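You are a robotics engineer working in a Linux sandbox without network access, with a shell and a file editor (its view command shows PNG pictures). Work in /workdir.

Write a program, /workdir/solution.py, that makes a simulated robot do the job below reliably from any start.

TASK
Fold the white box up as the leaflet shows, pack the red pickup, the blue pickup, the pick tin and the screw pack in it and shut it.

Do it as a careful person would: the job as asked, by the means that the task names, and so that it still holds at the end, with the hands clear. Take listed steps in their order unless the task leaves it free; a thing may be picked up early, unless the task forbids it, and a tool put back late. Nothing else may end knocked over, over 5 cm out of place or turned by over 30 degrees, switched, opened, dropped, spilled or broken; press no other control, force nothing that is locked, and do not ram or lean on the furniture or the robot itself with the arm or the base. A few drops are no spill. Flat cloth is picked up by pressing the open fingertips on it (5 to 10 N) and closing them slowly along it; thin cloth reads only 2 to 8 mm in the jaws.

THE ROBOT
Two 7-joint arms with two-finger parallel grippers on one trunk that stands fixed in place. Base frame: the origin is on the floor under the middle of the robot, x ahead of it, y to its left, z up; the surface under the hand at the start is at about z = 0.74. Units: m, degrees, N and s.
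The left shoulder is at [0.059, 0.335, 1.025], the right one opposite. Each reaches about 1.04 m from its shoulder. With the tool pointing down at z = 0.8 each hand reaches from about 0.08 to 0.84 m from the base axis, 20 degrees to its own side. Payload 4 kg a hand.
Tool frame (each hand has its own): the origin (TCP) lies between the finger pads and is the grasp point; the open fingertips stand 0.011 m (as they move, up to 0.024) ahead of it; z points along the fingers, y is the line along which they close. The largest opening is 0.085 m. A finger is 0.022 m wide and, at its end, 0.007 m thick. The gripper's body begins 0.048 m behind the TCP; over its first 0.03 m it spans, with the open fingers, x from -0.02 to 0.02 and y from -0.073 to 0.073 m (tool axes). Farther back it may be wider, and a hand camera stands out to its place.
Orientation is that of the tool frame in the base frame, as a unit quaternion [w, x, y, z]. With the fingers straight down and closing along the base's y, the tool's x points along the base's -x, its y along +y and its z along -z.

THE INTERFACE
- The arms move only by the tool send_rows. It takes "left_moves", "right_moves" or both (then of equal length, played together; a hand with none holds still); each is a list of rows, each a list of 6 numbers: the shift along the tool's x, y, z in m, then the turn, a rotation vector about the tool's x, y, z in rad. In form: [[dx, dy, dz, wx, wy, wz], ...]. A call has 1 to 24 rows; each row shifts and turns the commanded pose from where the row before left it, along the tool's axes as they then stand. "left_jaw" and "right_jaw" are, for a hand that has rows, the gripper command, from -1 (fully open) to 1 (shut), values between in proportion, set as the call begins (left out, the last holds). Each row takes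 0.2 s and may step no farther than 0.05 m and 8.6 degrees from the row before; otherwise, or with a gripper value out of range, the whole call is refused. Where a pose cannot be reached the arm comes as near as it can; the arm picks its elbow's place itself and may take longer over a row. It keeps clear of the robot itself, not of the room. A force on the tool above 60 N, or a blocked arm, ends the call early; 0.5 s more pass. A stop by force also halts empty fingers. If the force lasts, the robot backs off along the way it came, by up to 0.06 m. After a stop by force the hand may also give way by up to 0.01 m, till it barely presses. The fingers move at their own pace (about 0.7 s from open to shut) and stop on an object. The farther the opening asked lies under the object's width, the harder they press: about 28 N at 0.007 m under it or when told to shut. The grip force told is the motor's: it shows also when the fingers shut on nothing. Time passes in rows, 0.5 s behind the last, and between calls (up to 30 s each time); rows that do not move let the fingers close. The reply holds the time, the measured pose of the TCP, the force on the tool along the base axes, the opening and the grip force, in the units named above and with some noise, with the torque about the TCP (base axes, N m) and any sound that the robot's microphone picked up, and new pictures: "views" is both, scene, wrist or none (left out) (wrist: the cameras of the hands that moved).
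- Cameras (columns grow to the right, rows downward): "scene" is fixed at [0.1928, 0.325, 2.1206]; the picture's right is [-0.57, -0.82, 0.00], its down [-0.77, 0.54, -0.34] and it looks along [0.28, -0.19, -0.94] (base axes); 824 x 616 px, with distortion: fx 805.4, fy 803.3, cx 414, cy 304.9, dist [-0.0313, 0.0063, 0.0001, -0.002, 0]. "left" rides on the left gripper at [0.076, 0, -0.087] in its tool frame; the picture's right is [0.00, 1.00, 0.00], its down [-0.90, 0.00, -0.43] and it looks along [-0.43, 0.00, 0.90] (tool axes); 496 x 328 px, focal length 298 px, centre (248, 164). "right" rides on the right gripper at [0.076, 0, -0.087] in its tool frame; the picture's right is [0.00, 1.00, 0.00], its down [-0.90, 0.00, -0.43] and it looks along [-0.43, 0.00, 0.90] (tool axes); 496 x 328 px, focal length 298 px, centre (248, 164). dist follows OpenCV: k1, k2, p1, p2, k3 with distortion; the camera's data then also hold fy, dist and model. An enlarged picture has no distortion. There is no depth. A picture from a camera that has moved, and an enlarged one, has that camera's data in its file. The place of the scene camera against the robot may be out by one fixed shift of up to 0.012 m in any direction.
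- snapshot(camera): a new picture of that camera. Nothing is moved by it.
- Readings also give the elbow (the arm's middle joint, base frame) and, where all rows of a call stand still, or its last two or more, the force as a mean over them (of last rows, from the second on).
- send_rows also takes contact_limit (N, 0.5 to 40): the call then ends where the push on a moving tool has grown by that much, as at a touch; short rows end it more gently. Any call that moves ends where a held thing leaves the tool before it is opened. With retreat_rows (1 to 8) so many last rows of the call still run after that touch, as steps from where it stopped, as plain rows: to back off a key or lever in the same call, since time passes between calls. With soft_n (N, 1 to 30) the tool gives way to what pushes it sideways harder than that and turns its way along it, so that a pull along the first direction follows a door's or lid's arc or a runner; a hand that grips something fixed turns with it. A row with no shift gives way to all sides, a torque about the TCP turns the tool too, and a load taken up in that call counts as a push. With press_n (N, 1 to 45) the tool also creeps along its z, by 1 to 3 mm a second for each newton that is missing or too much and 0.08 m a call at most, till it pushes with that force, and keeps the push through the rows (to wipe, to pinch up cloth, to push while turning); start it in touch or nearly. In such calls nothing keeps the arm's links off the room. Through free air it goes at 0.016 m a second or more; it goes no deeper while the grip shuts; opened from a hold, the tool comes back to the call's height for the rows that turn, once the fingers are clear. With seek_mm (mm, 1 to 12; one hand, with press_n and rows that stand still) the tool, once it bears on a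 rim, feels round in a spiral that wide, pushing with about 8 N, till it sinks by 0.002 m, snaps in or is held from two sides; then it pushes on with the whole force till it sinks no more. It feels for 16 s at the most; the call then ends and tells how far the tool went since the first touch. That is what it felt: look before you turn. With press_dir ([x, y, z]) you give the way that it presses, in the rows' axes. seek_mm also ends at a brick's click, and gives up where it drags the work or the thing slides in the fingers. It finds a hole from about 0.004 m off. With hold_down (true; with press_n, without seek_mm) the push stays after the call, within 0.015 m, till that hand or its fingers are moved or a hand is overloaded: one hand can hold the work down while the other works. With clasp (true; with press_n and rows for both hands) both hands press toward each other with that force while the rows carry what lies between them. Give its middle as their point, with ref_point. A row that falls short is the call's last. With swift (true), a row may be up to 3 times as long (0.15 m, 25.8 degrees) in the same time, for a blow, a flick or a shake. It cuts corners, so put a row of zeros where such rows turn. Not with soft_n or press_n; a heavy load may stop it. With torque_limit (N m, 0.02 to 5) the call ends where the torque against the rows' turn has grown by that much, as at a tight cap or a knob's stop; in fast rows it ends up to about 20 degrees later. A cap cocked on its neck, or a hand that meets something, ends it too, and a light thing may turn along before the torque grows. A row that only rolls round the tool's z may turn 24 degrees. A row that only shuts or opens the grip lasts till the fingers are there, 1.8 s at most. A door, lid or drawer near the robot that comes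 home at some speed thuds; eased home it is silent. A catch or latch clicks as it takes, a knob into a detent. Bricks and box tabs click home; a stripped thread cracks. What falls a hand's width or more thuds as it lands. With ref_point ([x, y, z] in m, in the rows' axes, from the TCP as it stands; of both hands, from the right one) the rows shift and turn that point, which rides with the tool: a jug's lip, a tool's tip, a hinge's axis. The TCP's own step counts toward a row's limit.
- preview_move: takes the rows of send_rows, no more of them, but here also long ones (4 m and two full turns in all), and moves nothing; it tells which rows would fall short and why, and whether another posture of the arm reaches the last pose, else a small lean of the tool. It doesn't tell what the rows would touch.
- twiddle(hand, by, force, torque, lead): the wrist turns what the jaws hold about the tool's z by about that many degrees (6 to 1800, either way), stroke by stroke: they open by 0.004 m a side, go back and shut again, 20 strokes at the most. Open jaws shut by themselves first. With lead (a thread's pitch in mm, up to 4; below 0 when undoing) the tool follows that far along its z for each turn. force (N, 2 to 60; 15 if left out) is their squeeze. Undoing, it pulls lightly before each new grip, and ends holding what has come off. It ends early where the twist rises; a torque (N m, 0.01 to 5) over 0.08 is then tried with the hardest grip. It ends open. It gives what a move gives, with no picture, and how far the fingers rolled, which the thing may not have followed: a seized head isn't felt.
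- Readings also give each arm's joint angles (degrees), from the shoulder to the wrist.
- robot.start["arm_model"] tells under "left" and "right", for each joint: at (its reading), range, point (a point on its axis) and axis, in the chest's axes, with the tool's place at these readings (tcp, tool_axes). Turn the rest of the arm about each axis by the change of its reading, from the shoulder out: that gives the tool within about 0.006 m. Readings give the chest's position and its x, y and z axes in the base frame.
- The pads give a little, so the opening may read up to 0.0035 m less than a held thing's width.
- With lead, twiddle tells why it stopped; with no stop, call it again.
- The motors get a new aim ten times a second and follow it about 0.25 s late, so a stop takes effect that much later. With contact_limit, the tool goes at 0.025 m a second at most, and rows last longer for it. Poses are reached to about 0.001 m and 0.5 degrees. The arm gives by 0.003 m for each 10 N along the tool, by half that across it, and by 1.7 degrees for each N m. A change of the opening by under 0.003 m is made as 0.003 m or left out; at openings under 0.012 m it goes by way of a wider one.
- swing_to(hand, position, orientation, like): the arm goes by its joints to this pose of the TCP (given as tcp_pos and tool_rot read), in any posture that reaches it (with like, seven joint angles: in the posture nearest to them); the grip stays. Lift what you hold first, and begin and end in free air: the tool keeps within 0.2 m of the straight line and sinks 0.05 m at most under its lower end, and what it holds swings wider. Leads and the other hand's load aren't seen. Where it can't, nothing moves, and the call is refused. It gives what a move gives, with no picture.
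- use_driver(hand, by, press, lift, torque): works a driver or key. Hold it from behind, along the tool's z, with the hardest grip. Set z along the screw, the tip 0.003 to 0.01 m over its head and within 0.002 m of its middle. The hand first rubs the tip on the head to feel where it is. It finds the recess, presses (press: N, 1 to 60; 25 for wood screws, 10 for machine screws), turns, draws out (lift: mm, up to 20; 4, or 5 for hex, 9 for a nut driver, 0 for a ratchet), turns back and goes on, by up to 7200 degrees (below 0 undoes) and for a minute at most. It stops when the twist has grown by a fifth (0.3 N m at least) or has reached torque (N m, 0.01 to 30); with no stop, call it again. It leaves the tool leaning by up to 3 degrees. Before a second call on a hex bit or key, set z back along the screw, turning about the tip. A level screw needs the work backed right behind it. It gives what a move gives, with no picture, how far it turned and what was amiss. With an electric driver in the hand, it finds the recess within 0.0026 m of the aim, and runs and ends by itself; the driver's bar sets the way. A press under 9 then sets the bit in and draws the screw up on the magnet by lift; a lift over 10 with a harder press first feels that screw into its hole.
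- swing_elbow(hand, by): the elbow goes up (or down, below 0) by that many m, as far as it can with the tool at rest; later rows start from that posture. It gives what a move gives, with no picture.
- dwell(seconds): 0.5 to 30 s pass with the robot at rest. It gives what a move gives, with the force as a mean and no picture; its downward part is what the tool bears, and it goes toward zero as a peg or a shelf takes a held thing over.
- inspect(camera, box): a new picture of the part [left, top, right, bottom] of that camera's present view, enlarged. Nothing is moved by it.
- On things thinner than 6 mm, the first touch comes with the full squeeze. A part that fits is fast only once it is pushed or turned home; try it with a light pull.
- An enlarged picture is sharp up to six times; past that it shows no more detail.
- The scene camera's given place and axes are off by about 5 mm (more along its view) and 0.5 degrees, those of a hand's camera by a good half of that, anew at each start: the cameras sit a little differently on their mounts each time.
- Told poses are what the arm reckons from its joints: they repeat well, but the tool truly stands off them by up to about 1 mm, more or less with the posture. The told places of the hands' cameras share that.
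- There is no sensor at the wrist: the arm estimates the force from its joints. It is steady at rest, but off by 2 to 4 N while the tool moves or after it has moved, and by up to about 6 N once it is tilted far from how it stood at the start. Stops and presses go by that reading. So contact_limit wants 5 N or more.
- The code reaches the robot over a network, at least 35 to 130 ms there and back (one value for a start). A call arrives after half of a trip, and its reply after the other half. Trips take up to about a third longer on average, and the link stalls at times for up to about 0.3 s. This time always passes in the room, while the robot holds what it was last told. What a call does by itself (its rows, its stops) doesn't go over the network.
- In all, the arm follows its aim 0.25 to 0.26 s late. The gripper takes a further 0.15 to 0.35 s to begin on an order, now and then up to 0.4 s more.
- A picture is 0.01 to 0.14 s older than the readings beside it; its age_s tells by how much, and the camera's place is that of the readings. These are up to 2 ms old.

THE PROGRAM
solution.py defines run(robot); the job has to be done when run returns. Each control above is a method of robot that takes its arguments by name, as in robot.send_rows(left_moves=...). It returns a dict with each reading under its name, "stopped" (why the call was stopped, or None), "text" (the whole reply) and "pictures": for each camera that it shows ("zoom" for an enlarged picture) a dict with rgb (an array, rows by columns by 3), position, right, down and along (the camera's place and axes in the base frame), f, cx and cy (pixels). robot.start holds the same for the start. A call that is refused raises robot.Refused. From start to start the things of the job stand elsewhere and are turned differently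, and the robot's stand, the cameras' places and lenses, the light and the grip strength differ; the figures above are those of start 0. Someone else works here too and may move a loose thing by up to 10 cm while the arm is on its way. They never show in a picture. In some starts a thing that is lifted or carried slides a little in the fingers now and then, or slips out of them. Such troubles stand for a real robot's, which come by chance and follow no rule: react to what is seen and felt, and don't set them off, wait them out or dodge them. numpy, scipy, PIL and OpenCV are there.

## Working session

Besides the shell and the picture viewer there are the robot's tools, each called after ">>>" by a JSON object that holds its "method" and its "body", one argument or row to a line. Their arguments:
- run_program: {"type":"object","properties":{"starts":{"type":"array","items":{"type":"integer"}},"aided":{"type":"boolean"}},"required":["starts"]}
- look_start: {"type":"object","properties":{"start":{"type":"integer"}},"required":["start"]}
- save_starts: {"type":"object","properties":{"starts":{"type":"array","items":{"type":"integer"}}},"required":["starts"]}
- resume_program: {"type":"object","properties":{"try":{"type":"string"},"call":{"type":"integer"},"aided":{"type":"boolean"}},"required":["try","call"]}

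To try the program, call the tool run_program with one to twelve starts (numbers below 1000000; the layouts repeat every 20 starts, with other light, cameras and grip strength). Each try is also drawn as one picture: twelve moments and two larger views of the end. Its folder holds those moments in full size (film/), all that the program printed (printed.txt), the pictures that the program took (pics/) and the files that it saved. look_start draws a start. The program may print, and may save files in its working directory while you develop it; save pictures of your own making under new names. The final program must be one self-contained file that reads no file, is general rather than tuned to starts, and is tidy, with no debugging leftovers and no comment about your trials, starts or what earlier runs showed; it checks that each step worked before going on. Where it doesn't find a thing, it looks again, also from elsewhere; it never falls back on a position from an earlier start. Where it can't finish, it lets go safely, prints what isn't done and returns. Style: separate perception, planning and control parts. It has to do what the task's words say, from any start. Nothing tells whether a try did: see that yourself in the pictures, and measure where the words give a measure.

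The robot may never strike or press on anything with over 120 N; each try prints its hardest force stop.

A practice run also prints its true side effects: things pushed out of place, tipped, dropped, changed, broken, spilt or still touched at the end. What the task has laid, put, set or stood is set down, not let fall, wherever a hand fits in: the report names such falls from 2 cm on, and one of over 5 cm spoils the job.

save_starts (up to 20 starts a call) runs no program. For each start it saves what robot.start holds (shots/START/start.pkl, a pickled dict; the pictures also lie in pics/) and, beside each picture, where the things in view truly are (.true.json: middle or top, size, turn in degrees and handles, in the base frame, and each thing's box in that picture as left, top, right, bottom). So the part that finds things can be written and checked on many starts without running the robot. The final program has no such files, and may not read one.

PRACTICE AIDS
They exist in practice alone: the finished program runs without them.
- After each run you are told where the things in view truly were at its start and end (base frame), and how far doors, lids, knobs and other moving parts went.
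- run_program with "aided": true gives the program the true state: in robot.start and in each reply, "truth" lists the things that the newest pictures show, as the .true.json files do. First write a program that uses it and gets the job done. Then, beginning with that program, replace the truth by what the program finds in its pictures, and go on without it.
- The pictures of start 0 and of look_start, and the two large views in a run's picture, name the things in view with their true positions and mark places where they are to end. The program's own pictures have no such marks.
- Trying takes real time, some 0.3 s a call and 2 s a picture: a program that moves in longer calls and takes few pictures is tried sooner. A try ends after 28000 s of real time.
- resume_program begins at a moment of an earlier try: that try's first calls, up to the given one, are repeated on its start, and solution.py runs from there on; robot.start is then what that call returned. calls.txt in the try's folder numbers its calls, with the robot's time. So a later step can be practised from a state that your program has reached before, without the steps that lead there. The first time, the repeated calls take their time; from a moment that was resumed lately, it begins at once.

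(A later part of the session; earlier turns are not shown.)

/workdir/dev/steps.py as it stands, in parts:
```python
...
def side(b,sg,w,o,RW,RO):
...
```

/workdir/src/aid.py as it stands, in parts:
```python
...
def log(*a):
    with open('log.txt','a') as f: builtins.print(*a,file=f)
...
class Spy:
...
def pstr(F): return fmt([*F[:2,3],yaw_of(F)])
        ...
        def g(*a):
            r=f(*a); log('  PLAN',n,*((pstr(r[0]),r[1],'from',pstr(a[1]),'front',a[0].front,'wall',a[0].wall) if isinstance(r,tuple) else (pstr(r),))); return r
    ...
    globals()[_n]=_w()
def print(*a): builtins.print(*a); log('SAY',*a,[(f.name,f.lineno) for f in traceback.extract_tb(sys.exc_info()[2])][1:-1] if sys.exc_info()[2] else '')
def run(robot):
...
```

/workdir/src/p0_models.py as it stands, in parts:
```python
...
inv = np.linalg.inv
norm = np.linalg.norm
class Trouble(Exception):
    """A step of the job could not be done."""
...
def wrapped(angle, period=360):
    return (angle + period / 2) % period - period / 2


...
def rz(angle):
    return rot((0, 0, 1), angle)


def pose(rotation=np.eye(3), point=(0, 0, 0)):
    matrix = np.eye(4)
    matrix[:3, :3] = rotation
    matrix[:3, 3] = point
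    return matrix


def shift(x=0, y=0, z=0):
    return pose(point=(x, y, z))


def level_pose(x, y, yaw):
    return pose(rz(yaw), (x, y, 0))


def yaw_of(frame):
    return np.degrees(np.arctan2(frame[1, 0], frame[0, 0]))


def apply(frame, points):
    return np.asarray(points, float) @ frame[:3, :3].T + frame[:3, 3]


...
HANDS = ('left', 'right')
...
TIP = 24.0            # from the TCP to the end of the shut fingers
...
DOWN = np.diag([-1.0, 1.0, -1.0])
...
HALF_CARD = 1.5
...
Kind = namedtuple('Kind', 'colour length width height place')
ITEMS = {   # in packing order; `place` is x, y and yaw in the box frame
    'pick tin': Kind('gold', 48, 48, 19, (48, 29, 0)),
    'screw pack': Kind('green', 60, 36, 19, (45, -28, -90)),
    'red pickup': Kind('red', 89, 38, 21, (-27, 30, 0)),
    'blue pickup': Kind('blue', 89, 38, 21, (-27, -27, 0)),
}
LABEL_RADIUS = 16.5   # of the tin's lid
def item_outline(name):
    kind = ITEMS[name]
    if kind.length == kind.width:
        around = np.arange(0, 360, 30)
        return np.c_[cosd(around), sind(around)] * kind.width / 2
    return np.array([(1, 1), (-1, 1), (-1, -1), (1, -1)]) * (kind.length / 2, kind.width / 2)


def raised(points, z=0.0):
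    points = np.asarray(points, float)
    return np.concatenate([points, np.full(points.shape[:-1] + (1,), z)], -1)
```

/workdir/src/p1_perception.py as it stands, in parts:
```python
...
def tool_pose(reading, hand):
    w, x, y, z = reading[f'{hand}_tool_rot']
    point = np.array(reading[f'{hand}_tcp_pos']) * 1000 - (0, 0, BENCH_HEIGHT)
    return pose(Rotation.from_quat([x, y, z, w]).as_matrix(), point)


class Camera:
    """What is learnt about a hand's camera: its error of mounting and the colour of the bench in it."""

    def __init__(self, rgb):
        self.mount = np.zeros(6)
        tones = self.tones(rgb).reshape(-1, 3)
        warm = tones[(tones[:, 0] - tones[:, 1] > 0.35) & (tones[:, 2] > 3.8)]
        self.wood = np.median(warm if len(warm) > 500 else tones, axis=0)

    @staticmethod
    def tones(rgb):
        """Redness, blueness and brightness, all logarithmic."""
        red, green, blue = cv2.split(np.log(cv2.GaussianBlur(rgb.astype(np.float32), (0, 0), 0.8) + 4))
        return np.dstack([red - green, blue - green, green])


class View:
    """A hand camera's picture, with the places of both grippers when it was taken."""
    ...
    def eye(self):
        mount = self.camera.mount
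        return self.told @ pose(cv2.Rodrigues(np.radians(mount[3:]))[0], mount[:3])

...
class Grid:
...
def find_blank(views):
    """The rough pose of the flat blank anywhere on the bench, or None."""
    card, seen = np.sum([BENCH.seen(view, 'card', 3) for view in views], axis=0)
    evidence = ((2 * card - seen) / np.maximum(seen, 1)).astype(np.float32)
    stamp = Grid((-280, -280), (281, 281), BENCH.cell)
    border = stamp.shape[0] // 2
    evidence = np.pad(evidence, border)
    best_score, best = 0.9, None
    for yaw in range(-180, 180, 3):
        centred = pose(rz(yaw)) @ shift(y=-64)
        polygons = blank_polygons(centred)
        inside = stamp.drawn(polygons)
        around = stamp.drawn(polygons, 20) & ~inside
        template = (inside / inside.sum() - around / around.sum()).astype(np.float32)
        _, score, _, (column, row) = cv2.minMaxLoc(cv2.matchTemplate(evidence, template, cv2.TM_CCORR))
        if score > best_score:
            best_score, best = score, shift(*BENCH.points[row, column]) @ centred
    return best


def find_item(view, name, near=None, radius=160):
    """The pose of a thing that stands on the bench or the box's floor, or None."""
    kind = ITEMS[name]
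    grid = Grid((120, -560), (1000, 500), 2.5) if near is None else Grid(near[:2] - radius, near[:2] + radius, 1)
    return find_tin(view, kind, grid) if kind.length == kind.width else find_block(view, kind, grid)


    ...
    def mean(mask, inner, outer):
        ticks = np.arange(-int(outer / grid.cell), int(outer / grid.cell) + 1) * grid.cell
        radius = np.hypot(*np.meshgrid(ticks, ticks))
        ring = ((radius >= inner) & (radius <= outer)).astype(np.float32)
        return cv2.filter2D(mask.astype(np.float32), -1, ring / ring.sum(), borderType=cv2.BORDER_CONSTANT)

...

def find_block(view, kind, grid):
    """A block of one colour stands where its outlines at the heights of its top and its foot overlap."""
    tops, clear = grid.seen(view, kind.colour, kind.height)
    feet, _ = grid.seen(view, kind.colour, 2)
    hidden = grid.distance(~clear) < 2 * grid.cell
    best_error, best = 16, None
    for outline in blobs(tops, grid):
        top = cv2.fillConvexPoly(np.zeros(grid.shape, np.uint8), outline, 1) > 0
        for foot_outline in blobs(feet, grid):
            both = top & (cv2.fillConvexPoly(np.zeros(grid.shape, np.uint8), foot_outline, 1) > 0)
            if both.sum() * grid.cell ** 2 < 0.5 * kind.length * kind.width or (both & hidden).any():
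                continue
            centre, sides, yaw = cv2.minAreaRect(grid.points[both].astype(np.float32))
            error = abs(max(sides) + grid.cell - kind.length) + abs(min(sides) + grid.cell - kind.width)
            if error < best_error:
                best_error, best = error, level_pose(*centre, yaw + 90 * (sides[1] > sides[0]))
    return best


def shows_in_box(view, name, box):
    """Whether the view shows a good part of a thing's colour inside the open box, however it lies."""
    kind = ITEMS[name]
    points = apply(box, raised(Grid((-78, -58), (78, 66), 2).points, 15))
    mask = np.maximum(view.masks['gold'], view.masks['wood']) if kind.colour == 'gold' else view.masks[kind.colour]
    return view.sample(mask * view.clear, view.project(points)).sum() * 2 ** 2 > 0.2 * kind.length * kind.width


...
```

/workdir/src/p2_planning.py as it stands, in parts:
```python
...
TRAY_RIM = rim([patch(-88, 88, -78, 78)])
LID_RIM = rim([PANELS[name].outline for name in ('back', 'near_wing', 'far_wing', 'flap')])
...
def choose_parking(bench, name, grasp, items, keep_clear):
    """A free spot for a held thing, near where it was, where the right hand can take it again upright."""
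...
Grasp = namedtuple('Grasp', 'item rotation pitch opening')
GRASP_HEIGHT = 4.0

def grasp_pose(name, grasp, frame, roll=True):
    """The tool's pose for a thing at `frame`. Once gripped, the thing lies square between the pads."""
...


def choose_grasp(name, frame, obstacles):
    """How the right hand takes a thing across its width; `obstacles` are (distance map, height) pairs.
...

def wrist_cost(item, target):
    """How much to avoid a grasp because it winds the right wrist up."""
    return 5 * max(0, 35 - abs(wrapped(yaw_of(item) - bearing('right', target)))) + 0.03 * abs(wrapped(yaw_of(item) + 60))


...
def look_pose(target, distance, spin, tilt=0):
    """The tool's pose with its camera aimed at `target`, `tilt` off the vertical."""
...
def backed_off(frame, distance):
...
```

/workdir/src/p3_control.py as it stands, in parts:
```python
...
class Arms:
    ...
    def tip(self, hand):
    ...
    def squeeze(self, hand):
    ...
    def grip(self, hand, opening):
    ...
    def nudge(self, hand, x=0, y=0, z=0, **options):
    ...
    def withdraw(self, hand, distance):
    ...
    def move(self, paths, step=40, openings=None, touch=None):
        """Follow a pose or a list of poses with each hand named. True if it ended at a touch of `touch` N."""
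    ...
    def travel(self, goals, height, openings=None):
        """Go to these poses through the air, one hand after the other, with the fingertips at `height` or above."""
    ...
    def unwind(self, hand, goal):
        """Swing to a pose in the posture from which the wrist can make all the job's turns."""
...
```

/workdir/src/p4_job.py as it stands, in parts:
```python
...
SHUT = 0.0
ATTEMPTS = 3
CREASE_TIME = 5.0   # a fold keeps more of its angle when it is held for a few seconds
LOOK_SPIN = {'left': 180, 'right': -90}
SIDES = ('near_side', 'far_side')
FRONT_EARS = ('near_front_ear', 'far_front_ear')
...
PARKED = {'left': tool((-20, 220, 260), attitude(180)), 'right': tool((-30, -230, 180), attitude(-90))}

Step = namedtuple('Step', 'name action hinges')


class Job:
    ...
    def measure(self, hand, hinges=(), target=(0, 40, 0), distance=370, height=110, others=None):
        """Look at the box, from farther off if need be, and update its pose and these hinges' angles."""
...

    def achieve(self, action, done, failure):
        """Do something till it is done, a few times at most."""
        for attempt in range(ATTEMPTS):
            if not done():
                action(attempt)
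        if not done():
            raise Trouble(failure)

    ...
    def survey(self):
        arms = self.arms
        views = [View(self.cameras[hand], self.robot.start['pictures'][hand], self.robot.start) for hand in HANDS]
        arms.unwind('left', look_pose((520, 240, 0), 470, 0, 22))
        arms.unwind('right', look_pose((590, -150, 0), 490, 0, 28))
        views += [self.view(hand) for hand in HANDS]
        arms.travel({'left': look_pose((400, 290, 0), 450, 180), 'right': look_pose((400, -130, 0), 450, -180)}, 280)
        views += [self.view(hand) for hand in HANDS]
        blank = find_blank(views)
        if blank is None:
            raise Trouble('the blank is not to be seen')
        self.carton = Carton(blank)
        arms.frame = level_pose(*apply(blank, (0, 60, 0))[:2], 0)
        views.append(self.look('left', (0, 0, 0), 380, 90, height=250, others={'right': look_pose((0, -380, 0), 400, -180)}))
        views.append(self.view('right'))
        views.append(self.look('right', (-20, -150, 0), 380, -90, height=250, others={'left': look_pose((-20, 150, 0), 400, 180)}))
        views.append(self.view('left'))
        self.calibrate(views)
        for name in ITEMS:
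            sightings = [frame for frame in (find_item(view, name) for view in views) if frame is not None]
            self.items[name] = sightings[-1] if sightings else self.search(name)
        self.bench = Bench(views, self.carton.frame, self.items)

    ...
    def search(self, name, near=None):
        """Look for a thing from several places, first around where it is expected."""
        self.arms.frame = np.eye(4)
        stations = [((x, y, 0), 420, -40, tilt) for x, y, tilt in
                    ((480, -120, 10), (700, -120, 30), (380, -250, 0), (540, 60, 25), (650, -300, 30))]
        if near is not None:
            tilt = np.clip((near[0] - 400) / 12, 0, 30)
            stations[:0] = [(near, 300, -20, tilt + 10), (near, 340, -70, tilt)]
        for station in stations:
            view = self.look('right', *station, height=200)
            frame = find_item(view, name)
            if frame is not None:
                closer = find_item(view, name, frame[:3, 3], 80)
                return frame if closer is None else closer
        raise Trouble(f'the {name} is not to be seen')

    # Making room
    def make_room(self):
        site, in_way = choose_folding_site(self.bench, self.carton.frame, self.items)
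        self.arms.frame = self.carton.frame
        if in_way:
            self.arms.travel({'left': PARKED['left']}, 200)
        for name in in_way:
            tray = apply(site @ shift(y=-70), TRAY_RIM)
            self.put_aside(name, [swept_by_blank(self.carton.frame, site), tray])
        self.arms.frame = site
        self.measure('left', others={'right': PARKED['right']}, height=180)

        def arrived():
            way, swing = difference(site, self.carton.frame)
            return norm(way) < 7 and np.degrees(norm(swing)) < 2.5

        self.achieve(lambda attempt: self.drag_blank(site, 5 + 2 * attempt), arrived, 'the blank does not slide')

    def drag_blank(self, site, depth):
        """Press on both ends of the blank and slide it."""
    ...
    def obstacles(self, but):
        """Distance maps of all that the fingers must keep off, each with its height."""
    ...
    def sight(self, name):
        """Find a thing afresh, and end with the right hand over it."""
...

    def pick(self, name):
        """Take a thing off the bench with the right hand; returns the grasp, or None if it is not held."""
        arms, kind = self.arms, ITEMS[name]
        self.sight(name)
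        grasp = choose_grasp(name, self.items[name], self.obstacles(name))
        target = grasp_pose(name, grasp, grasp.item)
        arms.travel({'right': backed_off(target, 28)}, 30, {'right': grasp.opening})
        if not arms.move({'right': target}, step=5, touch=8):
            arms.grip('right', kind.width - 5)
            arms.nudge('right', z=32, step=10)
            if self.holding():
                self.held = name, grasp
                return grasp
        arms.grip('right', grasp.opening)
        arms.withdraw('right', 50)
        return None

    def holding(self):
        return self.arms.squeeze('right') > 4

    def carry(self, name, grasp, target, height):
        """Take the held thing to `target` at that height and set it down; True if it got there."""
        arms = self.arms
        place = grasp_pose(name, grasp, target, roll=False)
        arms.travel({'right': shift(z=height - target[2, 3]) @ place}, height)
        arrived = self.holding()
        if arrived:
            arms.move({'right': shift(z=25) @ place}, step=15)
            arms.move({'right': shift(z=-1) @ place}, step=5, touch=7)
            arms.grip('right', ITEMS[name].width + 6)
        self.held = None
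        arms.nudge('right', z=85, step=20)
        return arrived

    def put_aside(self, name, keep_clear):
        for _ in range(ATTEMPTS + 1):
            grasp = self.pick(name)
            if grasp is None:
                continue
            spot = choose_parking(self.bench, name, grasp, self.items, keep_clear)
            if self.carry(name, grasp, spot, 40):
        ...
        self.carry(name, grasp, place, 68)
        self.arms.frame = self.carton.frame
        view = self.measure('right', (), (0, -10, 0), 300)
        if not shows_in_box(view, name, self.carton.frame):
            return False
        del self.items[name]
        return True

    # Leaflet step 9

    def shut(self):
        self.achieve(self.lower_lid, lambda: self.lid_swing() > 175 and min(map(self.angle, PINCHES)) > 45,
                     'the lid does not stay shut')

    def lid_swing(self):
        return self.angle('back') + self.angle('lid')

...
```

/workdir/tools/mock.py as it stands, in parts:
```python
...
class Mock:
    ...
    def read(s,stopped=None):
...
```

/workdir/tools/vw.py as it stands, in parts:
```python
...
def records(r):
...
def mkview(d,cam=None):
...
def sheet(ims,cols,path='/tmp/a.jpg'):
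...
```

```bash
cd /workdir && cat > /tmp/a.py <<'E'
exec(open('/workdir/tools/vw.py').read())
ims=[]
for r,n,name in (('064.5',339,'screw pack'),('064.7',322,'blue pickup'),('065.12',309,'red pickup'),('065.14',329,'blue pickup'),('065.17',287,'screw pack')):
    R=records(r); d=[d for d in R if d['tag'].startswith(str(n))][0]; v=mkview(d)
    im=d['picture']['rgb'].copy(); k=ITEMS[name].colour
    m=np.dstack([v.masks[k]*255,v.masks[k]*255,v.clear*120]).astype(np.uint8)
    ims+=[im,m]; t=d['truth'].get(name); print(r,d['tag'],t and (t['centre'],t['yaw']))
sheet(ims,4)
E
python3 /tmp/a.py
```

```text
064.5 339_sight ([0.48, -0.056, 0.749], -117.0)
064.7 322_sight ([0.49, -0.074, 0.75], 50.0)
065.12 309_sight ([0.42, -0.272, 0.75], 44.0)
065.14 329_sight ([0.622, -0.151, 0.75], 48.0)
065.17 287_sight ([0.511, -0.214, 0.749], -134.0)
```

View /tmp/a.jpg

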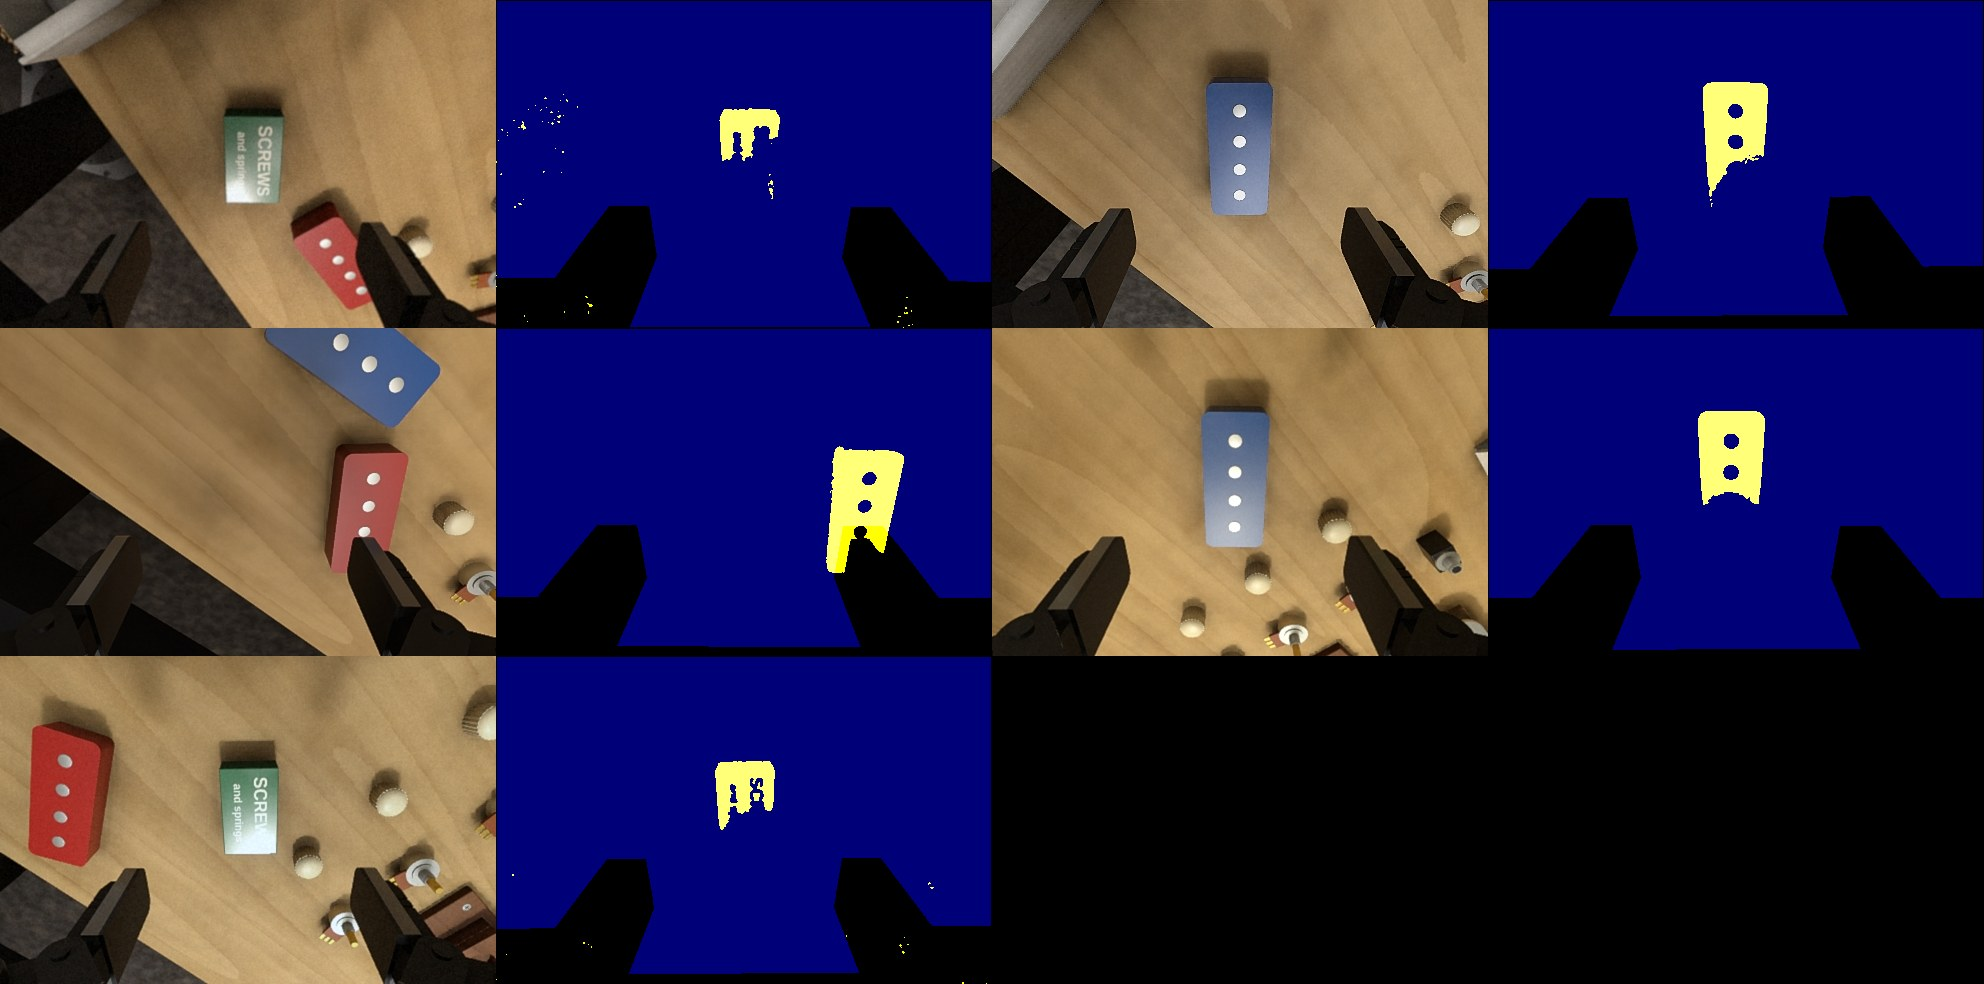

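```bash
cd /workdir && cat > tools/placed.py <<'E'
"""placed.py RUN...: where the things ended in the box, and the errors of the last sighting"""
exec(open('/workdir/tools/vw.py').read())
P={n:[] for n in ITEMS}
for r in sys.argv[1:]:
  for d in sorted(glob.glob(f'/workdir/runs/{r}_start*'),key=lambda s:int(s.split('start')[-1])):
    k=d.split('start')[-1]; R=records(f'{r}.{k}'); V=[x for x in R if 'pack_item' in x['tag'] or 'inspect' in x['tag']]
    if not V: continue
    x=V[-1]; row=[]
    for n,kind in ITEMS.items():
        t=x['truth'].get(n)
        if t is None: row.append('   ?   '); continue
        F=inv(x['frame'])@level_pose(t['centre'][0]*1000,t['centre'][1]*1000,t['yaw']); e=np.r_[F[:2,3]-kind.place[:2],0 if 'tin' in n else wrapped(yaw_of(F)-kind.place[2],180)]
        P[n].append(e); g=find_item(mkview(x),n,apply(x['frame'],(0,0,0)),110)
        row.append(f"{n[:4]} {e[0]:+.0f} {e[1]:+.0f} {e[2]:+.0f} z{t['centre'][2]*1000-740:.0f} "+('(miss)   ' if g is None else '(%+.0f %+.0f)'%tuple((inv(x['frame'])@g)[:2,3]-F[:2,3])))
    print(f'{r}.{k:3}',' | '.join(row))
for n,e in P.items(): print(n,np.mean(e,0),np.std(e,0))
E
python3 tools/placed.py 063 064 065
```

```text
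063.0   pick +1 +0 +0 z12 (+1 +1) | scre -1 -1 +1 z12 (miss)    | red  -0 +2 -0 z13 (-0 +2) | blue -1 +1 +0 z13 (+0 +1)
063.2   pick +1 +1 +0 z12 (-1 +1) | scre -1 -2 -0 z12 (-0 +1) | red  +2 +3 -0 z13 (-1 +1) | blue +1 +3 -0 z13 (-0 -0)
063.6   pick +2 -2 +0 z12 (+1 +1) | scre -0 +0 -1 z12 (+0 +1) | red  +1 +1 -1 z13 (+0 +1) | blue -0 +1 -1 z13 (+0 +0)
063.13  pick +4 -1 +0 z12 (-0 +3) | scre -3 -1 -1 z12 (-0 +3) | red  +4 +4 +0 z13 (+1 +4) | blue +3 +3 +0 z13 (+0 +3)
064.1   pick +7 +0 +0 z12 (+2 +2) | scre +1 -1 -1 z12 (+3 +3) | red  +5 +1 -1 z13 (+1 +3) | blue +4 +2 -1 z13 (+0 +1)
064.3   pick -2 +0 +0 z12 (+1 +0) | scre +0 +1 +1 z12 (+0 +1) | red  -0 +2 +1 z13 (-1 +0) | blue +1 +1 +1 z13 (+0 -1)
064.4   pick +1 +1 +0 z12 (+1 +0) | scre -2 -0 -1 z12 (+0 +1) | red  -1 +2 +0 z13 (-0 +1) | blue -0 +2 +0 z13 (-1 +0)
064.5   pick -0 -0 +0 z12 (+1 +0) | scre -1 -0 +0 z12 (+1 +1) | red  -0 -2 +0 z13 (-0 -1) | blue -1 -2 +0 z13 (+0 -1)
064.7   pick +4 +2 +0 z12 (+1 +2) | scre +0 +1 -0 z12 (+1 +1) | red  +3 +3 -0 z13 (-1 +2) | blue +3 +2 -0 z13 (-1 +1)
064.8   pick +1 -2 +0 z12 (+2 +1) | scre -2 -1 -2 z12 (miss)    | red  -1 +0 +0 z13 (+0 +2) | blue +0 +1 -1 z13 (+0 +0)
064.9   pick +3 -1 +0 z12 (+0 +1) | scre +0 +0 -1 z12 (miss)    | red  -0 +3 +0 z13 (-0 +1) | blue +0 +1 +0 z13 (-1 +1)
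064.10  pick +1 -1 +0 z12 (+2 -0) | scre +1 -0 -1 z12 (+3 -0) | red  -0 +2 +1 z13 (+3 -0) | blue +5 -1 +0 z13 (+3 -0)
065.11  pick +0 -2 +0 z12 (+1 +1) | scre -0 -2 -0 z12 (+1 +0) | red  +2 +3 -0 z13 (+0 +1) | blue +3 +2 -0 z13 (-0 +0)
065.12  pick +2 -0 +0 z12 (-0 +2) | scre -0 +1 +0 z12 (-0 +1) | red  -0 +1 +0 z13 (-1 +2) | blue -0 +1 +0 z13 (-1 +0)
065.14  pick -3 +0 +0 z12 (-0 -1) | scre -1 -1 -0 z12 (-0 -2) | red  -4 -1 +1 z13 (-2 -0) | blue -1 -0 +1 z13 (-1 -3)
065.15  pick +4 -0 +0 z12 (+0 +1) | scre +0 -0 -1 z12 (+0 +0) | red  +2 +2 +0 z13 (-1 +2) | blue +2 +2 -1 z13 (-0 -0)
065.16  pick +1 +1 +0 z12 (+0 -0) | scre +0 -1 -1 z12 (+1 -0) | red  -1 +2 +1 z13 (-0 +1) | blue +0 +1 +0 z13 (-0 -1)
065.17  pick +4 +1 +0 z12 (+1 +1) | scre +0 +1 -0 z12 (+0 -0) | red  +1 +3 -0 z13 (+0 +2) | blue +4 +3 -0 z13 (-1 -0)
065.18  pick -1 +0 +0 z12 (+1 -1) | scre -0 -1 +0 z12 (+1 -1) | red  -2 +0 +1 z13 (+0 +0) | blue +2 +0 +1 z13 (+0 -1)
065.19  pick +5 +2 +0 z12 (+0 +2) | scre -1 +1 -0 z12 (miss)    | red  -0 +4 -0 z13 (-0 +3) | blue +0 +4 -0 z13 (-0 +2)
pick tin [ 1.7 -0.   0. ] [2.5 1.2 0. ]
screw pack [-0.3 -0.3 -0.4] [0.9 0.9 0.5]
red pickup [0.5 1.8 0.1] [2.1 1.5 0.6]
blue pickup [ 1.3  1.4 -0. ] [1.7 1.3 0.5]
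```

```bash
cd /workdir && cat > /tmp/a.py <<'E'
exec(open('/workdir/tools/vw.py').read())
for r in ('063','064','065'):
  for d in sorted(glob.glob(f'/workdir/runs/{r}_start*'),key=lambda s:int(s.split('start')[-1])):
    k=d.split('start')[-1]; R=records(f'{r}.{k}'); row=[]
    for x in R:
        if 'sight' not in x['tag']: continue
        v=mkview(x); T=tool_pose(x['reading'],'right'); tip=apply(T,(0,0,TIP+75))
        n=min((n for n in ITEMS if n in x['truth']),key=lambda n:norm(np.array(x['truth'][n]['centre'][:2])*1000-tip[:2]))
        c=np.array(x['truth'][n]['centre'])*1000-(0,0,740); g=find_item(v,n,c,80)
        if g is None: continue
        e=T[:3,:3].T@np.r_[g[:2,3]-c[:2],0]; row.append(f'{n[:3]} {e[0]:+.1f} {e[1]:+.1f}')
    print(f'{r}.{k:3}',R[-1]['mount'],' | '.join(row))
E
python3 /tmp/a.py
```

```text
063.0   [ 2.3 -3.8  2.   0.3 -0.2  0.1] blu -0.3 +1.7 | pic +1.2 +0.8 | scr +0.7 +0.9 | scr +1.9 +0.7 | red +2.1 +0.3 | blu -0.7 +1.6
063.2   [ 0.6  2.4  2.9 -0.1 -0.2 -0.2] pic +0.0 -0.3 | scr +2.1 -0.3 | red +0.9 -0.8 | blu -0.4 -0.3
063.6   [-1.1  1.6 -4.3 -0.1 -0.5  0.7] pic +1.1 +1.3 | scr -0.5 +2.5 | red -0.7 +0.4 | blu +0.3 +0.7 | blu -1.1 +0.1
063.13  [ 1.7 -0.8  5.4  0.1  0.3  0.1] pic +2.1 +1.6 | pic +2.4 +1.6 | scr +3.2 -0.7 | red +2.5 -0.6 | blu +2.1 -0.9
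064.1   [ 4.6 -0.6  0.9 -0.3 -0.2  0.1] blu +0.5 +2.2 | pic +3.0 +1.1 | scr +0.3 +1.9 | red +2.2 +0.7 | blu +2.3 +1.9
064.3   [-3.3  0.7  3.   0.2  0.3 -0.2] pic -1.4 +0.2 | scr -1.4 -0.0 | red -0.3 +0.1 | blu -0.6 -2.4
064.4   [-1.  -0.3  0.6 -0.   0.1  0.2] pic +0.5 +0.4 | scr +0.3 -0.1 | red -1.1 -0.5 | blu -1.3 -0.1
064.5   [-2.7 -2.9 -2.4  0.3 -0.2 -0.4] scr -0.2 +0.4 | red -1.1 +0.5 | pic -1.4 -0.3 | red -1.0 +0.1 | blu -1.0 -0.1
064.7   [ 4.5 -0.7 -2.6 -0.4 -0.2  0.5] pic +3.1 +1.2 | scr +5.2 +3.4 | scr -0.7 +3.2 | red +2.3 +1.6
064.8   [ 2.7  0.8  2.4 -0.1 -0.2  0.1] blu -0.7 +3.0 | blu -1.0 +3.4 | pic +0.8 +2.2 | scr +0.5 +2.0 | scr +0.8 +2.1 | red -1.2 +0.7 | blu -1.4 +2.9
064.9   [ 2.7 -1.3 -3.1  0.3  0.1 -0.1] pic +0.2 +0.5 | scr +1.0 -1.8 | red -1.9 +0.6 | blu -1.2 -2.5
064.10  [ 2.5  2.9  0.3  0.2 -0.2 -0.3] pic -0.9 +4.0 | scr -0.5 +4.5 | red -4.3 +4.6 | blu -2.0 +1.1
065.11  [ 2.9 -0.7  2.5  0.3  0.1  0.2] pic -0.5 +1.3 | pic +0.3 +0.9 | scr +0.1 -1.2 | red +0.5 +1.0 | blu -0.4 -0.5
065.12  [ 2.9  0.4 -0.4 -0.1 -0.1 -0.1] pic +2.2 -0.4 | scr -0.5 +1.5 | red -0.4 -0.4 | red +0.7 +0.0 | blu +0.6 +1.0
065.14  [-2.9  2.2  1.7 -0.   0.6 -0.2] pic -2.2 -2.0 | scr -1.0 -0.4 | scr -0.3 -0.2 | red -2.5 -2.1
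065.15  [ 2.7 -3.  -2.7 -0.1 -0.3  0.4] pic +2.7 +1.0 | scr +0.3 +1.4 | red +1.4 +1.3 | red +1.5 +1.5 | blu +2.2 +2.3
065.16  [ 3.3  0.2 -3.7 -0.2 -0.4  0.4] pic +0.6 -0.2 | scr +1.2 +0.2 | red -0.7 -0.1 | blu -0.9 +0.5
065.17  [ 2.1 -2.2 -6.   0.  -0.4  0.5] pic +2.1 -0.4 | red -0.3 +0.9 | blu +0.9 +0.9
065.18  [-0.9  0.6  1.6  0.1  0.3  0. ] pic -2.0 +0.7 | scr +0.3 -0.5 | red -3.2 +0.5 | red -2.7 -0.2 | blu -2.0 +0.5 | blu -1.7 +1.2
065.19  [ 2.5 -0.3 -5.9  0.1 -0.1 -0. ] pic +1.3 +0.7 | scr +1.6 +2.2 | red +0.4 +2.9 | blu -0.9 -0.8
```

```bash
cd /workdir && cat > /tmp/a.py <<'E'
exec(open('/workdir/tools/vw.py').read())
last=None
for x in records('065.12'):
    t=x['truth'].get('red pickup'); T=tool_pose(x['reading'],'right')[:3,3]
    if t and x['reading']['time_s']>500: print(x['tag'],x['reading']['time_s'],t['centre'],t['yaw'],T, round(norm(T-(np.array(t['centre'])*1000-(0,0,740)))))
E
python3 /tmp/a.py; for d in runs/06[345]_*; do grep -E 'carry:.*STOP' $d/log.txt | cut -c1-70 | sed "s|^|$(basename $d) |"; done
```

```text
225_fold_lid_part 530.5 [0.384, -0.197, 0.75] 43.0 [389.5  63.6  41.2] 263
242_fold_lid_part 567.3 [0.384, -0.197, 0.75] 43.0 [389.4  63.6  41. ] 262
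258_fold_lid_part 600.5 [0.384, -0.197, 0.75] 43.0 [389.5  63.4  41.2] 262
265_pack 611.9 [0.384, -0.197, 0.75] 43.0 [ 444.6 -145.4  203.6] 209
270_sight 621.2 [0.384, -0.197, 0.75] 43.0 [ 602.1 -109.1   99.8] 252
282_pack_item 642.3 [0.384, -0.197, 0.75] 43.0 [476.5  41.8 189. ] 312
285_sight 647.4 [0.384, -0.197, 0.75] 43.0 [ 590.7 -265.1  101.4] 236
297_pack_item 668.0 [0.384, -0.197, 0.75] 43.0 [476.6  43.5 188.5] 313
300_sight 672.2 [0.384, -0.197, 0.75] 43.0 [ 383.  -196.9  101.4] 91
309_sight 685.6 [0.42, -0.272, 0.75] 44.0 [ 384.3 -198.   100.8] 122
312_search 691.5 [0.42, -0.272, 0.75] 44.0 [ 382.2 -197.1  190.3] 199
315_search 695.5 [0.42, -0.272, 0.75] 44.0 [ 395.  -227.2  228. ] 224
318_sight 700.2 [0.42, -0.272, 0.75] 44.0 [ 420.9 -271.   101.2] 91
330_pack_item 724.3 [0.451, 0.114, 0.753] -180.0 [479.1  42.8 188. ] 191
333_sight 728.5 [0.451, 0.114, 0.753] -180.0 [ 476.2 -190.2  100.8] 318
345_pack_item 750.8 [0.451, 0.113, 0.753] -179.0 [479.9  42.8 188.9] 192
364_lead_wings_in 794.6 [0.45, 0.112, 0.753] -180.0 [479.1  21.6 239.6] 246
383_press_lid 833.8 [0.45, 0.115, 0.753] -180.0 [477.2  25.3 219.2] 227
386_press_lid 838.6 [0.45, 0.115, 0.753] -180.0 [478.2 -88.3 168.2] 257
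063_start0 304 carry:1706 r [707.3 -151.7 10.0] e[-1 0 0] F[-1 -1 2] w36 g15 s629
064_start5 367 carry:1724 r [477.8 152.6 7.5] e[-0 0 0] F[-3 2 3] w38 g23 s645 J-
064_start8 363 carry:1724 r [450.3 107.3 7.2] e[-0 1 0] F[-0 0 1] w38 g20 s592 J-
065_start12 340 carry:1724 r [452.9 57.0 6.7] e[1 -0 0] F[0 2 0] w38 g17 s558 J-30
065_start14 294 carry:1724 r [673.6 -55.4 9.6] e[2 1 0] F[0 0 0] w36 g18 s676 J-27
065_start14 342 carry:1724 r [449.7 90.7 9.2] e[1 1 0] F[-0 -1 -1] w38 g17 s579 J-
065_start15 326 carry:1724 r [697.4 -127.5 12.6] e[1 0 0] F[0 -0 -1] w39 g20 s673 
065_start18 265 carry:1724 r [450.4 71.5 6.2] e[1 0 0] F[-0 1 2] w48 g20 s566 J-45
```

```bash
cd /workdir && ./ps 065.12 . 170 | sed -n '/^298 /,/^322 /p'; sed -n '298,308p' runs/065_start12/calls.txt | cut -c1-200
```

```text
298 sight:1685 r [382 -196 77] e[0 -1 -0] F[1 2 0] w85 
301 pick:1702 r [383 -198 30] e[0 -1 -0] F[0 3 0] w60 
302 pick:1703 r [384 -198 1] e[0 -1 -1] F[1 2 0] w60 
303 pick:1704 r [384 -197 1] e[1 -1 -1] F[1 2 0] w33 
304 pick:1705 r [384 -197 34] e[1 -1 -0] F[1 2 0] w33 
305 pick:1709 r [384 -197 33] e[1 -1 -1] F[1 2 0] w60 
306 pick:1710 r [384 -197 83] e[1 -1 -1] F[2 3 -0] w60 
307 sight:1685 r [384 -197 76] e[1 -1 -1] F[-1 2 1] w85 
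310 search:1438 r [376 -194 166] e[0 -1 -2] F[1 2 -2] w85 
313 search:1438 r [391 -217 206] e[1 -1 -1] F[0 2 -0] w85 
316 sight:1685 r [421 -271 76] e[1 -1 -1] F[0 1 -0] w85 
319 pick:1702 r [420 -272 29] e[0 -1 -1] F[0 2 -0] w60 
320 pick:1703 r [421 -272 0] e[1 -1 -2] F[1 2 1] w60 
321 pick:1704 r [421 -272 2] e[1 -1 -0] F[1 1 3] w38 g17 
322 pick:1705 r [421 -271 33] e[1 -1 -1] F[1 3 -1] w38 g17 
298 671.1 s send_rows
299 672.2 s dwell
300 672.4 s snapshot
301 674.6 s send_rows
302 676.5 s send_rows
303 678.1 s send_rows
304 679.6 s send_rows
305 681.2 s send_rows
306 682.4 s send_rows
307 684.5 s send_rows
308 685.6 s dwell
```

```bash
cd /workdir && cat > /tmp/a.py <<'E'
src=open('/workdir/tools/vw.py').read()
exec(src)
import inspect
code=open('/workdir/src/p1_perception.py').read(); a=code.index('def find_block'); b=code.index('def shows_in_box')
exec(code[a:b].replace('    return best\n','    global ERR; ERR=best_error\n    return best\n'))
rows=[]
for r in ('063','064','065'):
  for d in sorted(glob.glob(f'/workdir/runs/{r}_start*'),key=lambda s:int(s.split('start')[-1])):
    k=d.split('start')[-1]; R=records(f'{r}.{k}')
    for x in R:
        tag=x['tag'].split('_',1)[1]
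        if tag not in ('sight','search','pack_item'): continue
        v=mkview(x)
        for n in list(ITEMS)[1:]:
            if n not in x['truth']: continue
            c=np.array(x['truth'][n]['centre'])*1000-(0,0,740); g=find_item(v,n,c,80)
            if g is not None: rows.append((tag,n,ERR,norm(g[:2,3]-c[:2])))
for tag in ('sight','search','pack_item'):
  for n in list(ITEMS)[1:]:
    A=np.array([r[2:] for r in rows if r[:2]==(tag,n)])
    print(tag,n,*[f'[{lo}-{hi}] n={m.sum()} e={A[m,1].mean():.1f}/{A[m,1].max():.1f}' for lo,hi in ((0,3),(3,5),(5,7),(7,10),(10,16)) if (m:=(A[:,0]>=lo)&(A[:,0]<hi)).any()])
E
python3 /tmp/a.py
```

```text
sight screw pack [0-3] n=10 e=2.6/4.5 [3-5] n=14 e=1.4/3.2 [5-7] n=1 e=6.3/6.3
sight red pickup [0-3] n=9 e=1.4/2.8 [3-5] n=17 e=2.2/6.3 [5-7] n=1 e=1.2/1.2
sight blue pickup [0-3] n=1 e=0.7/0.7 [3-5] n=23 e=1.9/3.5 [5-7] n=4 e=2.6/2.8
search screw pack [0-3] n=1 e=2.6/2.6 [3-5] n=1 e=1.3/1.3
search red pickup [0-3] n=1 e=1.8/1.8
search blue pickup [0-3] n=1 e=2.0/2.0 [3-5] n=1 e=2.2/2.2 [5-7] n=1 e=6.2/6.2
pack_item screw pack [0-3] n=2 e=2.5/2.5 [3-5] n=17 e=1.5/3.0 [5-7] n=23 e=1.3/3.5 [7-10] n=3 e=2.6/3.2 [10-16] n=3 e=3.8/4.9
pack_item red pickup [0-3] n=17 e=2.0/4.0 [3-5] n=18 e=1.8/3.0 [5-7] n=4 e=1.4/2.5 [7-10] n=1 e=0.0/0.0
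pack_item blue pickup [0-3] n=7 e=1.7/3.5 [3-5] n=8 e=0.7/1.4 [5-7] n=4 e=1.2/2.1 [7-10] n=1 e=2.5/2.5
```

```bash
cd /workdir && python3 - <<'E'
def sub(p,a,b,n=1):
    s=open(p).read(); assert s.count(a)>=1,(p,a); assert n is None or s.count(a)==n,(p,a,s.count(a)); open(p,'w').write(s.replace(a,b))
M,V,P,C,J=[f'src/{x}.py' for x in('p0_models','p1_perception','p2_planning','p3_control','p4_job')]
sub(M,"""    'pick tin': Kind('gold', 48, 48, 19, (48, 29, 0)),
    'screw pack': Kind('green', 60, 36, 19, (45, -28, -90)),
    'red pickup': Kind('red', 89, 38, 21, (-27, 30, 0)),
    'blue pickup': Kind('blue', 89, 38, 21, (-27, -27, 0)),
""","""    'red pickup': Kind('red', 89, 38, 21, (-30, 30, 0)),
    'blue pickup': Kind('blue', 89, 38, 21, (-30, -26, 0)),
    'pick tin': Kind('gold', 48, 48, 19, (46, 32, 0)),
    'screw pack': Kind('green', 60, 36, 19, (49, -27, -90)),
""")
sub(P,"GRASP_HEIGHT = 4.0","GRASP_HEIGHT = 6.0")
sub(P,'''def wrist_cost(''','''def place_in_box(name, box):
    return box @ shift(z=2 * HALF_CARD) @ level_pose(*ITEMS[name].place)


def grasp_in_box(name, frame, box):
    """How to take a thing that lies in the box, with the least turn from there to its place."""
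    kind, place = ITEMS[name], place_in_box(name, box)
    swing = 0 if kind.length == kind.width else wrapped(yaw_of(frame) - yaw_of(place), 180)
    return Grasp(pose(rz(yaw_of(place) + swing), (*frame[:2, 3], place[2, 3])), DOWN, 0, kind.width + 8)


def misplacement(name, frame, box):
    """How far a thing in the box stands out of its place, along either of the box's axes."""
    outline = raised(item_outline(name))
    return np.abs(apply(inv(box) @ frame, outline) - apply(inv(box) @ place_in_box(name, box), outline)).max()


def wrist_cost(''')
sub(J,'''    def achieve(self, action, done, failure):
        """Do something till it is done, a few times at most."""
        for attempt in range(ATTEMPTS):
''','''    @staticmethod
    def achieve(action, done, failure, attempts=ATTEMPTS):
        """Do something till it is done, a few times at most."""
        for attempt in range(attempts):
''')
sub(J,'''        views = [View(self.cameras[hand], self.robot.start['pictures'][hand], self.robot.start) for hand in HANDS]
        arms.unwind('left', look_pose((520, 240, 0), 470, 0, 22))
        arms.unwind('right', look_pose((590, -150, 0), 490, 0, 28))
        views += [self.view(hand) for hand in HANDS]
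        arms.travel({'left': look_pose((400, 290, 0), 450, 180), 'right': look_pose((400, -130, 0), 450, -180)}, 280)
        views += [self.view(hand) for hand in HANDS]
        blank = find_blank(views)
        if blank is None:
            raise Trouble('the blank is not to be seen')
''','''        arms.frame = np.eye(4)
        views = [self.view(hand) for hand in HANDS]
        arms.unwind('left', look_pose((520, 240, 0), 470, 0, 22))
        arms.unwind('right', look_pose((590, -150, 0), 490, 0, 28))
        views += [self.view(hand) for hand in HANDS]
        for left, right in SURVEY_STATIONS:
            arms.travel({'left': look_pose(*left), 'right': look_pose(*right)}, 280)
            views += [self.view(hand) for hand in HANDS]
            blank = find_blank(views[-6:])
            if blank is not None:
                break
        else:
            raise Trouble('the blank is not to be seen')
''')
sub(J,'''
Step = namedtuple''','''SURVEY_STATIONS = (   # for the left and the right camera: the point looked at, distance, spin and tilt
    (((400, 290, 0), 450, 180, 0), ((400, -130, 0), 450, -180, 0)),
    (((500, 260, 0), 480, 90, 0), ((500, 20, 0), 480, -90, -20)),
    (((560, 300, 0), 480, 0, 22), ((560, 0, 0), 480, 0, 22)))

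Step = namedtuple''')
sub(J,'''        self.achieve(lambda attempt: self.drag_blank(site, 5 + 2 * attempt), arrived, 'the blank does not slide')
''','''        self.achieve(lambda attempt: self.drag_blank(site, min(5 + 2 * attempt, 9)), arrived, 'the blank does not slide', 5)
''')
a=open(J).read(); i=a.index("    def pick(self, name):"); j=a.index("    # Leaflet step 9")
open(J,'w').write(a[:i]+'''    def pick(self, name):
        """Take a thing off the bench with the right hand; returns the grasp, or None if it is not held."""
        self.sight(name)
        grasp = choose_grasp(name, self.items[name], self.obstacles(name))
        return grasp if self.lift(name, grasp, 30) else None

    def lift(self, name, grasp, height):
        """Come over a thing at that height, grip it and raise it; True if it is held."""
        arms = self.arms
        target = grasp_pose(name, grasp, grasp.item)
        arms.travel({'right': backed_off(target, height)}, height, {'right': grasp.opening})
        if not arms.move({'right': target}, step=5, touch=8):
            arms.grip('right', ITEMS[name].width - 5)
            arms.nudge('right', z=32, step=10)
            if self.holding():
                self.held = name, grasp
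                return True
        arms.grip('right', grasp.opening)
        arms.withdraw('right', 50)
        return False

    def holding(self):
        return self.arms.squeeze('right') > 4

    def carry(self, name, grasp, target, height):
        """Take the held thing to `target` at that height and set it down; True if it got there."""
        arms = self.arms
        place = grasp_pose(name, grasp, target, roll=False)
        arms.travel({'right': shift(z=height - target[2, 3]) @ place}, height)
        arrived = self.holding()
        if arrived:
            arms.move({'right': shift(z=25) @ place}, step=15)
            arms.move({'right': place}, step=5, touch=7)
            arms.grip('right', ITEMS[name].width + 6)
        self.held = None
        arms.nudge('right', z=85, step=20)
        return arrived

    def put_aside(self, name, keep_clear):
        for _ in range(PICK_ATTEMPTS):
            grasp = self.pick(name)
            if grasp is None:
                continue
            spot = choose_parking(self.bench, name, grasp, self.items, keep_clear)
            if self.carry(name, grasp, spot, 40):
                self.items[name] = spot
                return
        raise Trouble(f'the {name} cannot be moved aside')

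    def pack(self):
        self.measure('left', ('back',), (0, 100, 0), 430, height=230, others={'right': PARKED['right']})
        self.arms.travel({'left': PARKED['left']}, 250)
        for name in list(self.items):
            self.achieve(lambda attempt: self.pack_item(name), lambda: name not in self.items,
                         f'the {name} is not in the box', PICK_ATTEMPTS)

    def pack_item(self, name):
        grasp = choose_grasp(name, self.items[name], self.obstacles(name))
        if not np.allclose(grasp.rotation, DOWN):
            self.put_aside(name, [apply(self.carton.frame, np.r_[TRAY_RIM * 1.3, LID_RIM])])
        grasp = self.pick(name)
        if grasp is None:
            return
        for correction in range(ATTEMPTS):
            if correction == 0 or self.lift(name, grasp, 60):
                self.carry(name, grasp, place_in_box(name, self.carton.frame), 68)
            inside, frame = self.look_into_box(name)
            if not inside:
                return
            grasp = None if frame is None else grasp_in_box(name, frame, self.carton.frame)
            if grasp is None or misplacement(name, grasp.item, self.carton.frame) < PLAY:
                break
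            self.arms.frame = np.eye(4)
        del self.items[name]

    def look_into_box(self, name):
        """Whether a thing shows in the box, and its pose if that can be made out from some side."""
        self.arms.frame = self.carton.frame
        inside = False
        for target in ((0, -10, 0), (-50, 30, 0), (60, -60, 0)):
            view = self.measure('right', (), target, 300)
            inside |= shows_in_box(view, name, self.carton.frame)
            frame = find_item(view, name, self.carton.frame[:3, 3], 100) if inside else None
            if frame is not None:
                break
        return inside, frame

'''+a[j:])
sub(J,"ATTEMPTS = 3\n","ATTEMPTS = 3\nPICK_ATTEMPTS = 5\nPLAY = 5.5          # a thing may lie so far off its place in the box\n")
sub('src/aid.py',"def print(*a)","""_mis=misplacement
def misplacement(n,f,b):
    r=_mis(n,f,b); log('  PLACED',n,f'{r:.1f}',pstr(inv(place_in_box(n,b))@f)); return r
def print(*a)""")
E
./mk && cat tools/mock.py | head -60
```

```text
"""dry run: kinematic robot, pictures faked from the start's scene picture; prints reach / hand gap problems"""
import sys,pickle,json,os,numpy as np,cv2
sys.path.insert(0,'/workdir/tools'); from rect import proj
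os.chdir('/tmp'); G={}; exec(open('/workdir/solution.py').read(),G); globals().update({k:v for k,v in G.items() if k not in('__name__','print')})
class Mock:
    class Refused(Exception): pass
    def __init__(s,i):
        s.start=pickle.load(open(f'/workdir/shots/{i}/start.pkl','rb')); s.D={}; s.i=i
        for c in('scene','left','right'): s.D.update({t['name']:t for t in json.load(open(f'/workdir/shots/{i}/pics/000_{c}.true.json'))['things']})
        s.P={h:tool_pose(s.start,h) for h in HANDS}; s.w={h:85.3 for h in HANDS}; s.t=0; s.q={h:s.start[h+'_joint angles'] for h in HANDS}; s.bad={}; s.rows=0; s.gap={}
    def read(s,stopped=None):
        r=dict(stopped=stopped,text='heard: click, click',time_s=s.t)
        for h in HANDS:
            q=Rotation.from_matrix(s.P[h][:3,:3]).as_quat()
            r.update({h+'_tool_rot':[q[3],*q[:3]],h+'_tcp_pos':(s.P[h][:3,3]+(0,0,740))/1000,h+'_width':max(s.w[h],3)/1000,h+'_wrist_force':np.array([0,0,20.]),h+'_finger_force':10,h+'_joint angles':s.q[h],h+'_elbow':[0]*3})
        return r
    def dwell(s,seconds): s.t+=seconds; return s.read()
    def send_rows(s,**k):
        n=len(k.get('left_moves') or k['right_moves']); assert n<=24; s.t+=.2*n+.5; s.rows+=n
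        for i in range(n):
            for h in HANDS:
                if h+'_jaw' in k: s.w[h]=(1-k[h+'_jaw'])*42.65
                if h+'_moves' in k:
                    r=np.array(k[h+'_moves'][i]); assert norm(r[:3])<=.05 and norm(r[3:])<=np.radians(8.6),r
                    s.P[h]=s.P[h]@pose(Rotation.from_rotvec(r[3:]).as_matrix(),r[:3]*1000); d=stretch(h,s.P[h])
                    if not 255<d<725: key=caller()+h[0]; s.bad[key]=round(d) if key not in s.bad or abs(d-490)>abs(s.bad[key]-490) else s.bad[key]
        g=hand_gap(s.P['left'],s.w['left'],s.P['right'],s.w['right'])
        if g<10: s.gap[caller()]=round(g)
        return s.read()
    def swing_to(s,hand,position,orientation,like):
        s.P[hand]=tool_pose({hand+'_tool_rot':orientation,hand+'_tcp_pos':position},hand); s.q[hand]=like; s.t+=2
        w,r=difference(ArmModel(s.start,hand).tool_at(np.array(like)),s.P[hand])
        if norm(w)>2 or norm(r)>.01 or abs(like[2])>20: s.bad[caller()+'swing']=np.round(like)
        return s.read()
    def snapshot(s,camera): return {'pictures':{camera:s.start['pictures'][camera]}}
def fake(m):
    if os.path.exists(f'/workdir/dev/map{m.i}.pkl'):
        blank,items,d=pickle.load(open(f'/workdir/dev/map{m.i}.pkl','rb')); bench=Bench.__new__(Bench); bench.__dict__=d; return blank,items,bench
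    b=m.D['white box']; blank=level_pose(b['centre'][0]*1e3,b['centre'][1]*1e3,b['yaw'])
    items={n:level_pose(m.D[n]['centre'][0]*1e3,m.D[n]['centre'][1]*1e3,m.D[n]['yaw']) for n in ITEMS}
    bench=Bench.__new__(Bench); x,y=BENCH.points[...,0],BENCH.points[...,1]
    bench.front,bench.wall=fr,wl=[(345,710),(285,750),(345,645),(345,575),(245,530),(395,750),(195,630),(345,700),(360,685),(305,680),(295,630),(400,630),(300,585),(300,695),(335,680),(355,710),(305,535),(345,645),(220,620),(240,680)][m.i]
    tall=BENCH.drawn([patch(fr+385,fr+580,wl-650,wl-230)])|(y>wl); small=[patch(fr+155,fr+315,wl-1100,wl-905)]
    bench.room=BENCH.distance(tall|BENCH.drawn(small)); bench.headroom=BENCH.distance(tall)
    return blank,items,bench
for i in map(int,sys.argv[1:]):
    m=Mock(i); blank,items,bench=fake(m); J=[]; out=[]
    G['log']=lambda *a:out.append(' '.join(map(str,a))) if a[0] in('  PLAN','FAIL','  GAP','SAY') or 'Trace' in str(a[0]) else None
    Job.view=lambda s,h:(J.append(s),None)[1]; Job.fit=lambda *a:True; Job.calibrate=lambda *a:None
    G['shows_in_box']=lambda *a:True; G['find_blank']=lambda v:blank; G['find_item']=lambda v,n,near=None,r=0:(J[0].items.get(n,items[n])).copy(); B0=G['Bench']; G['Bench']=lambda *a:bench
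    G['builtins']=type('B',(),{'print':staticmethod(lambda *a,**k:None)})
    G['run'](m); G['Bench']=B0
    print(i,f't={m.t:.0f}',re.sub(r'\.\d|_site|front .*?wall \d+','',' ; '.join(o.replace('  PLAN choose_','') for o in out)),m.bad,m.gap if i==int(sys.argv[1]) else '')
```

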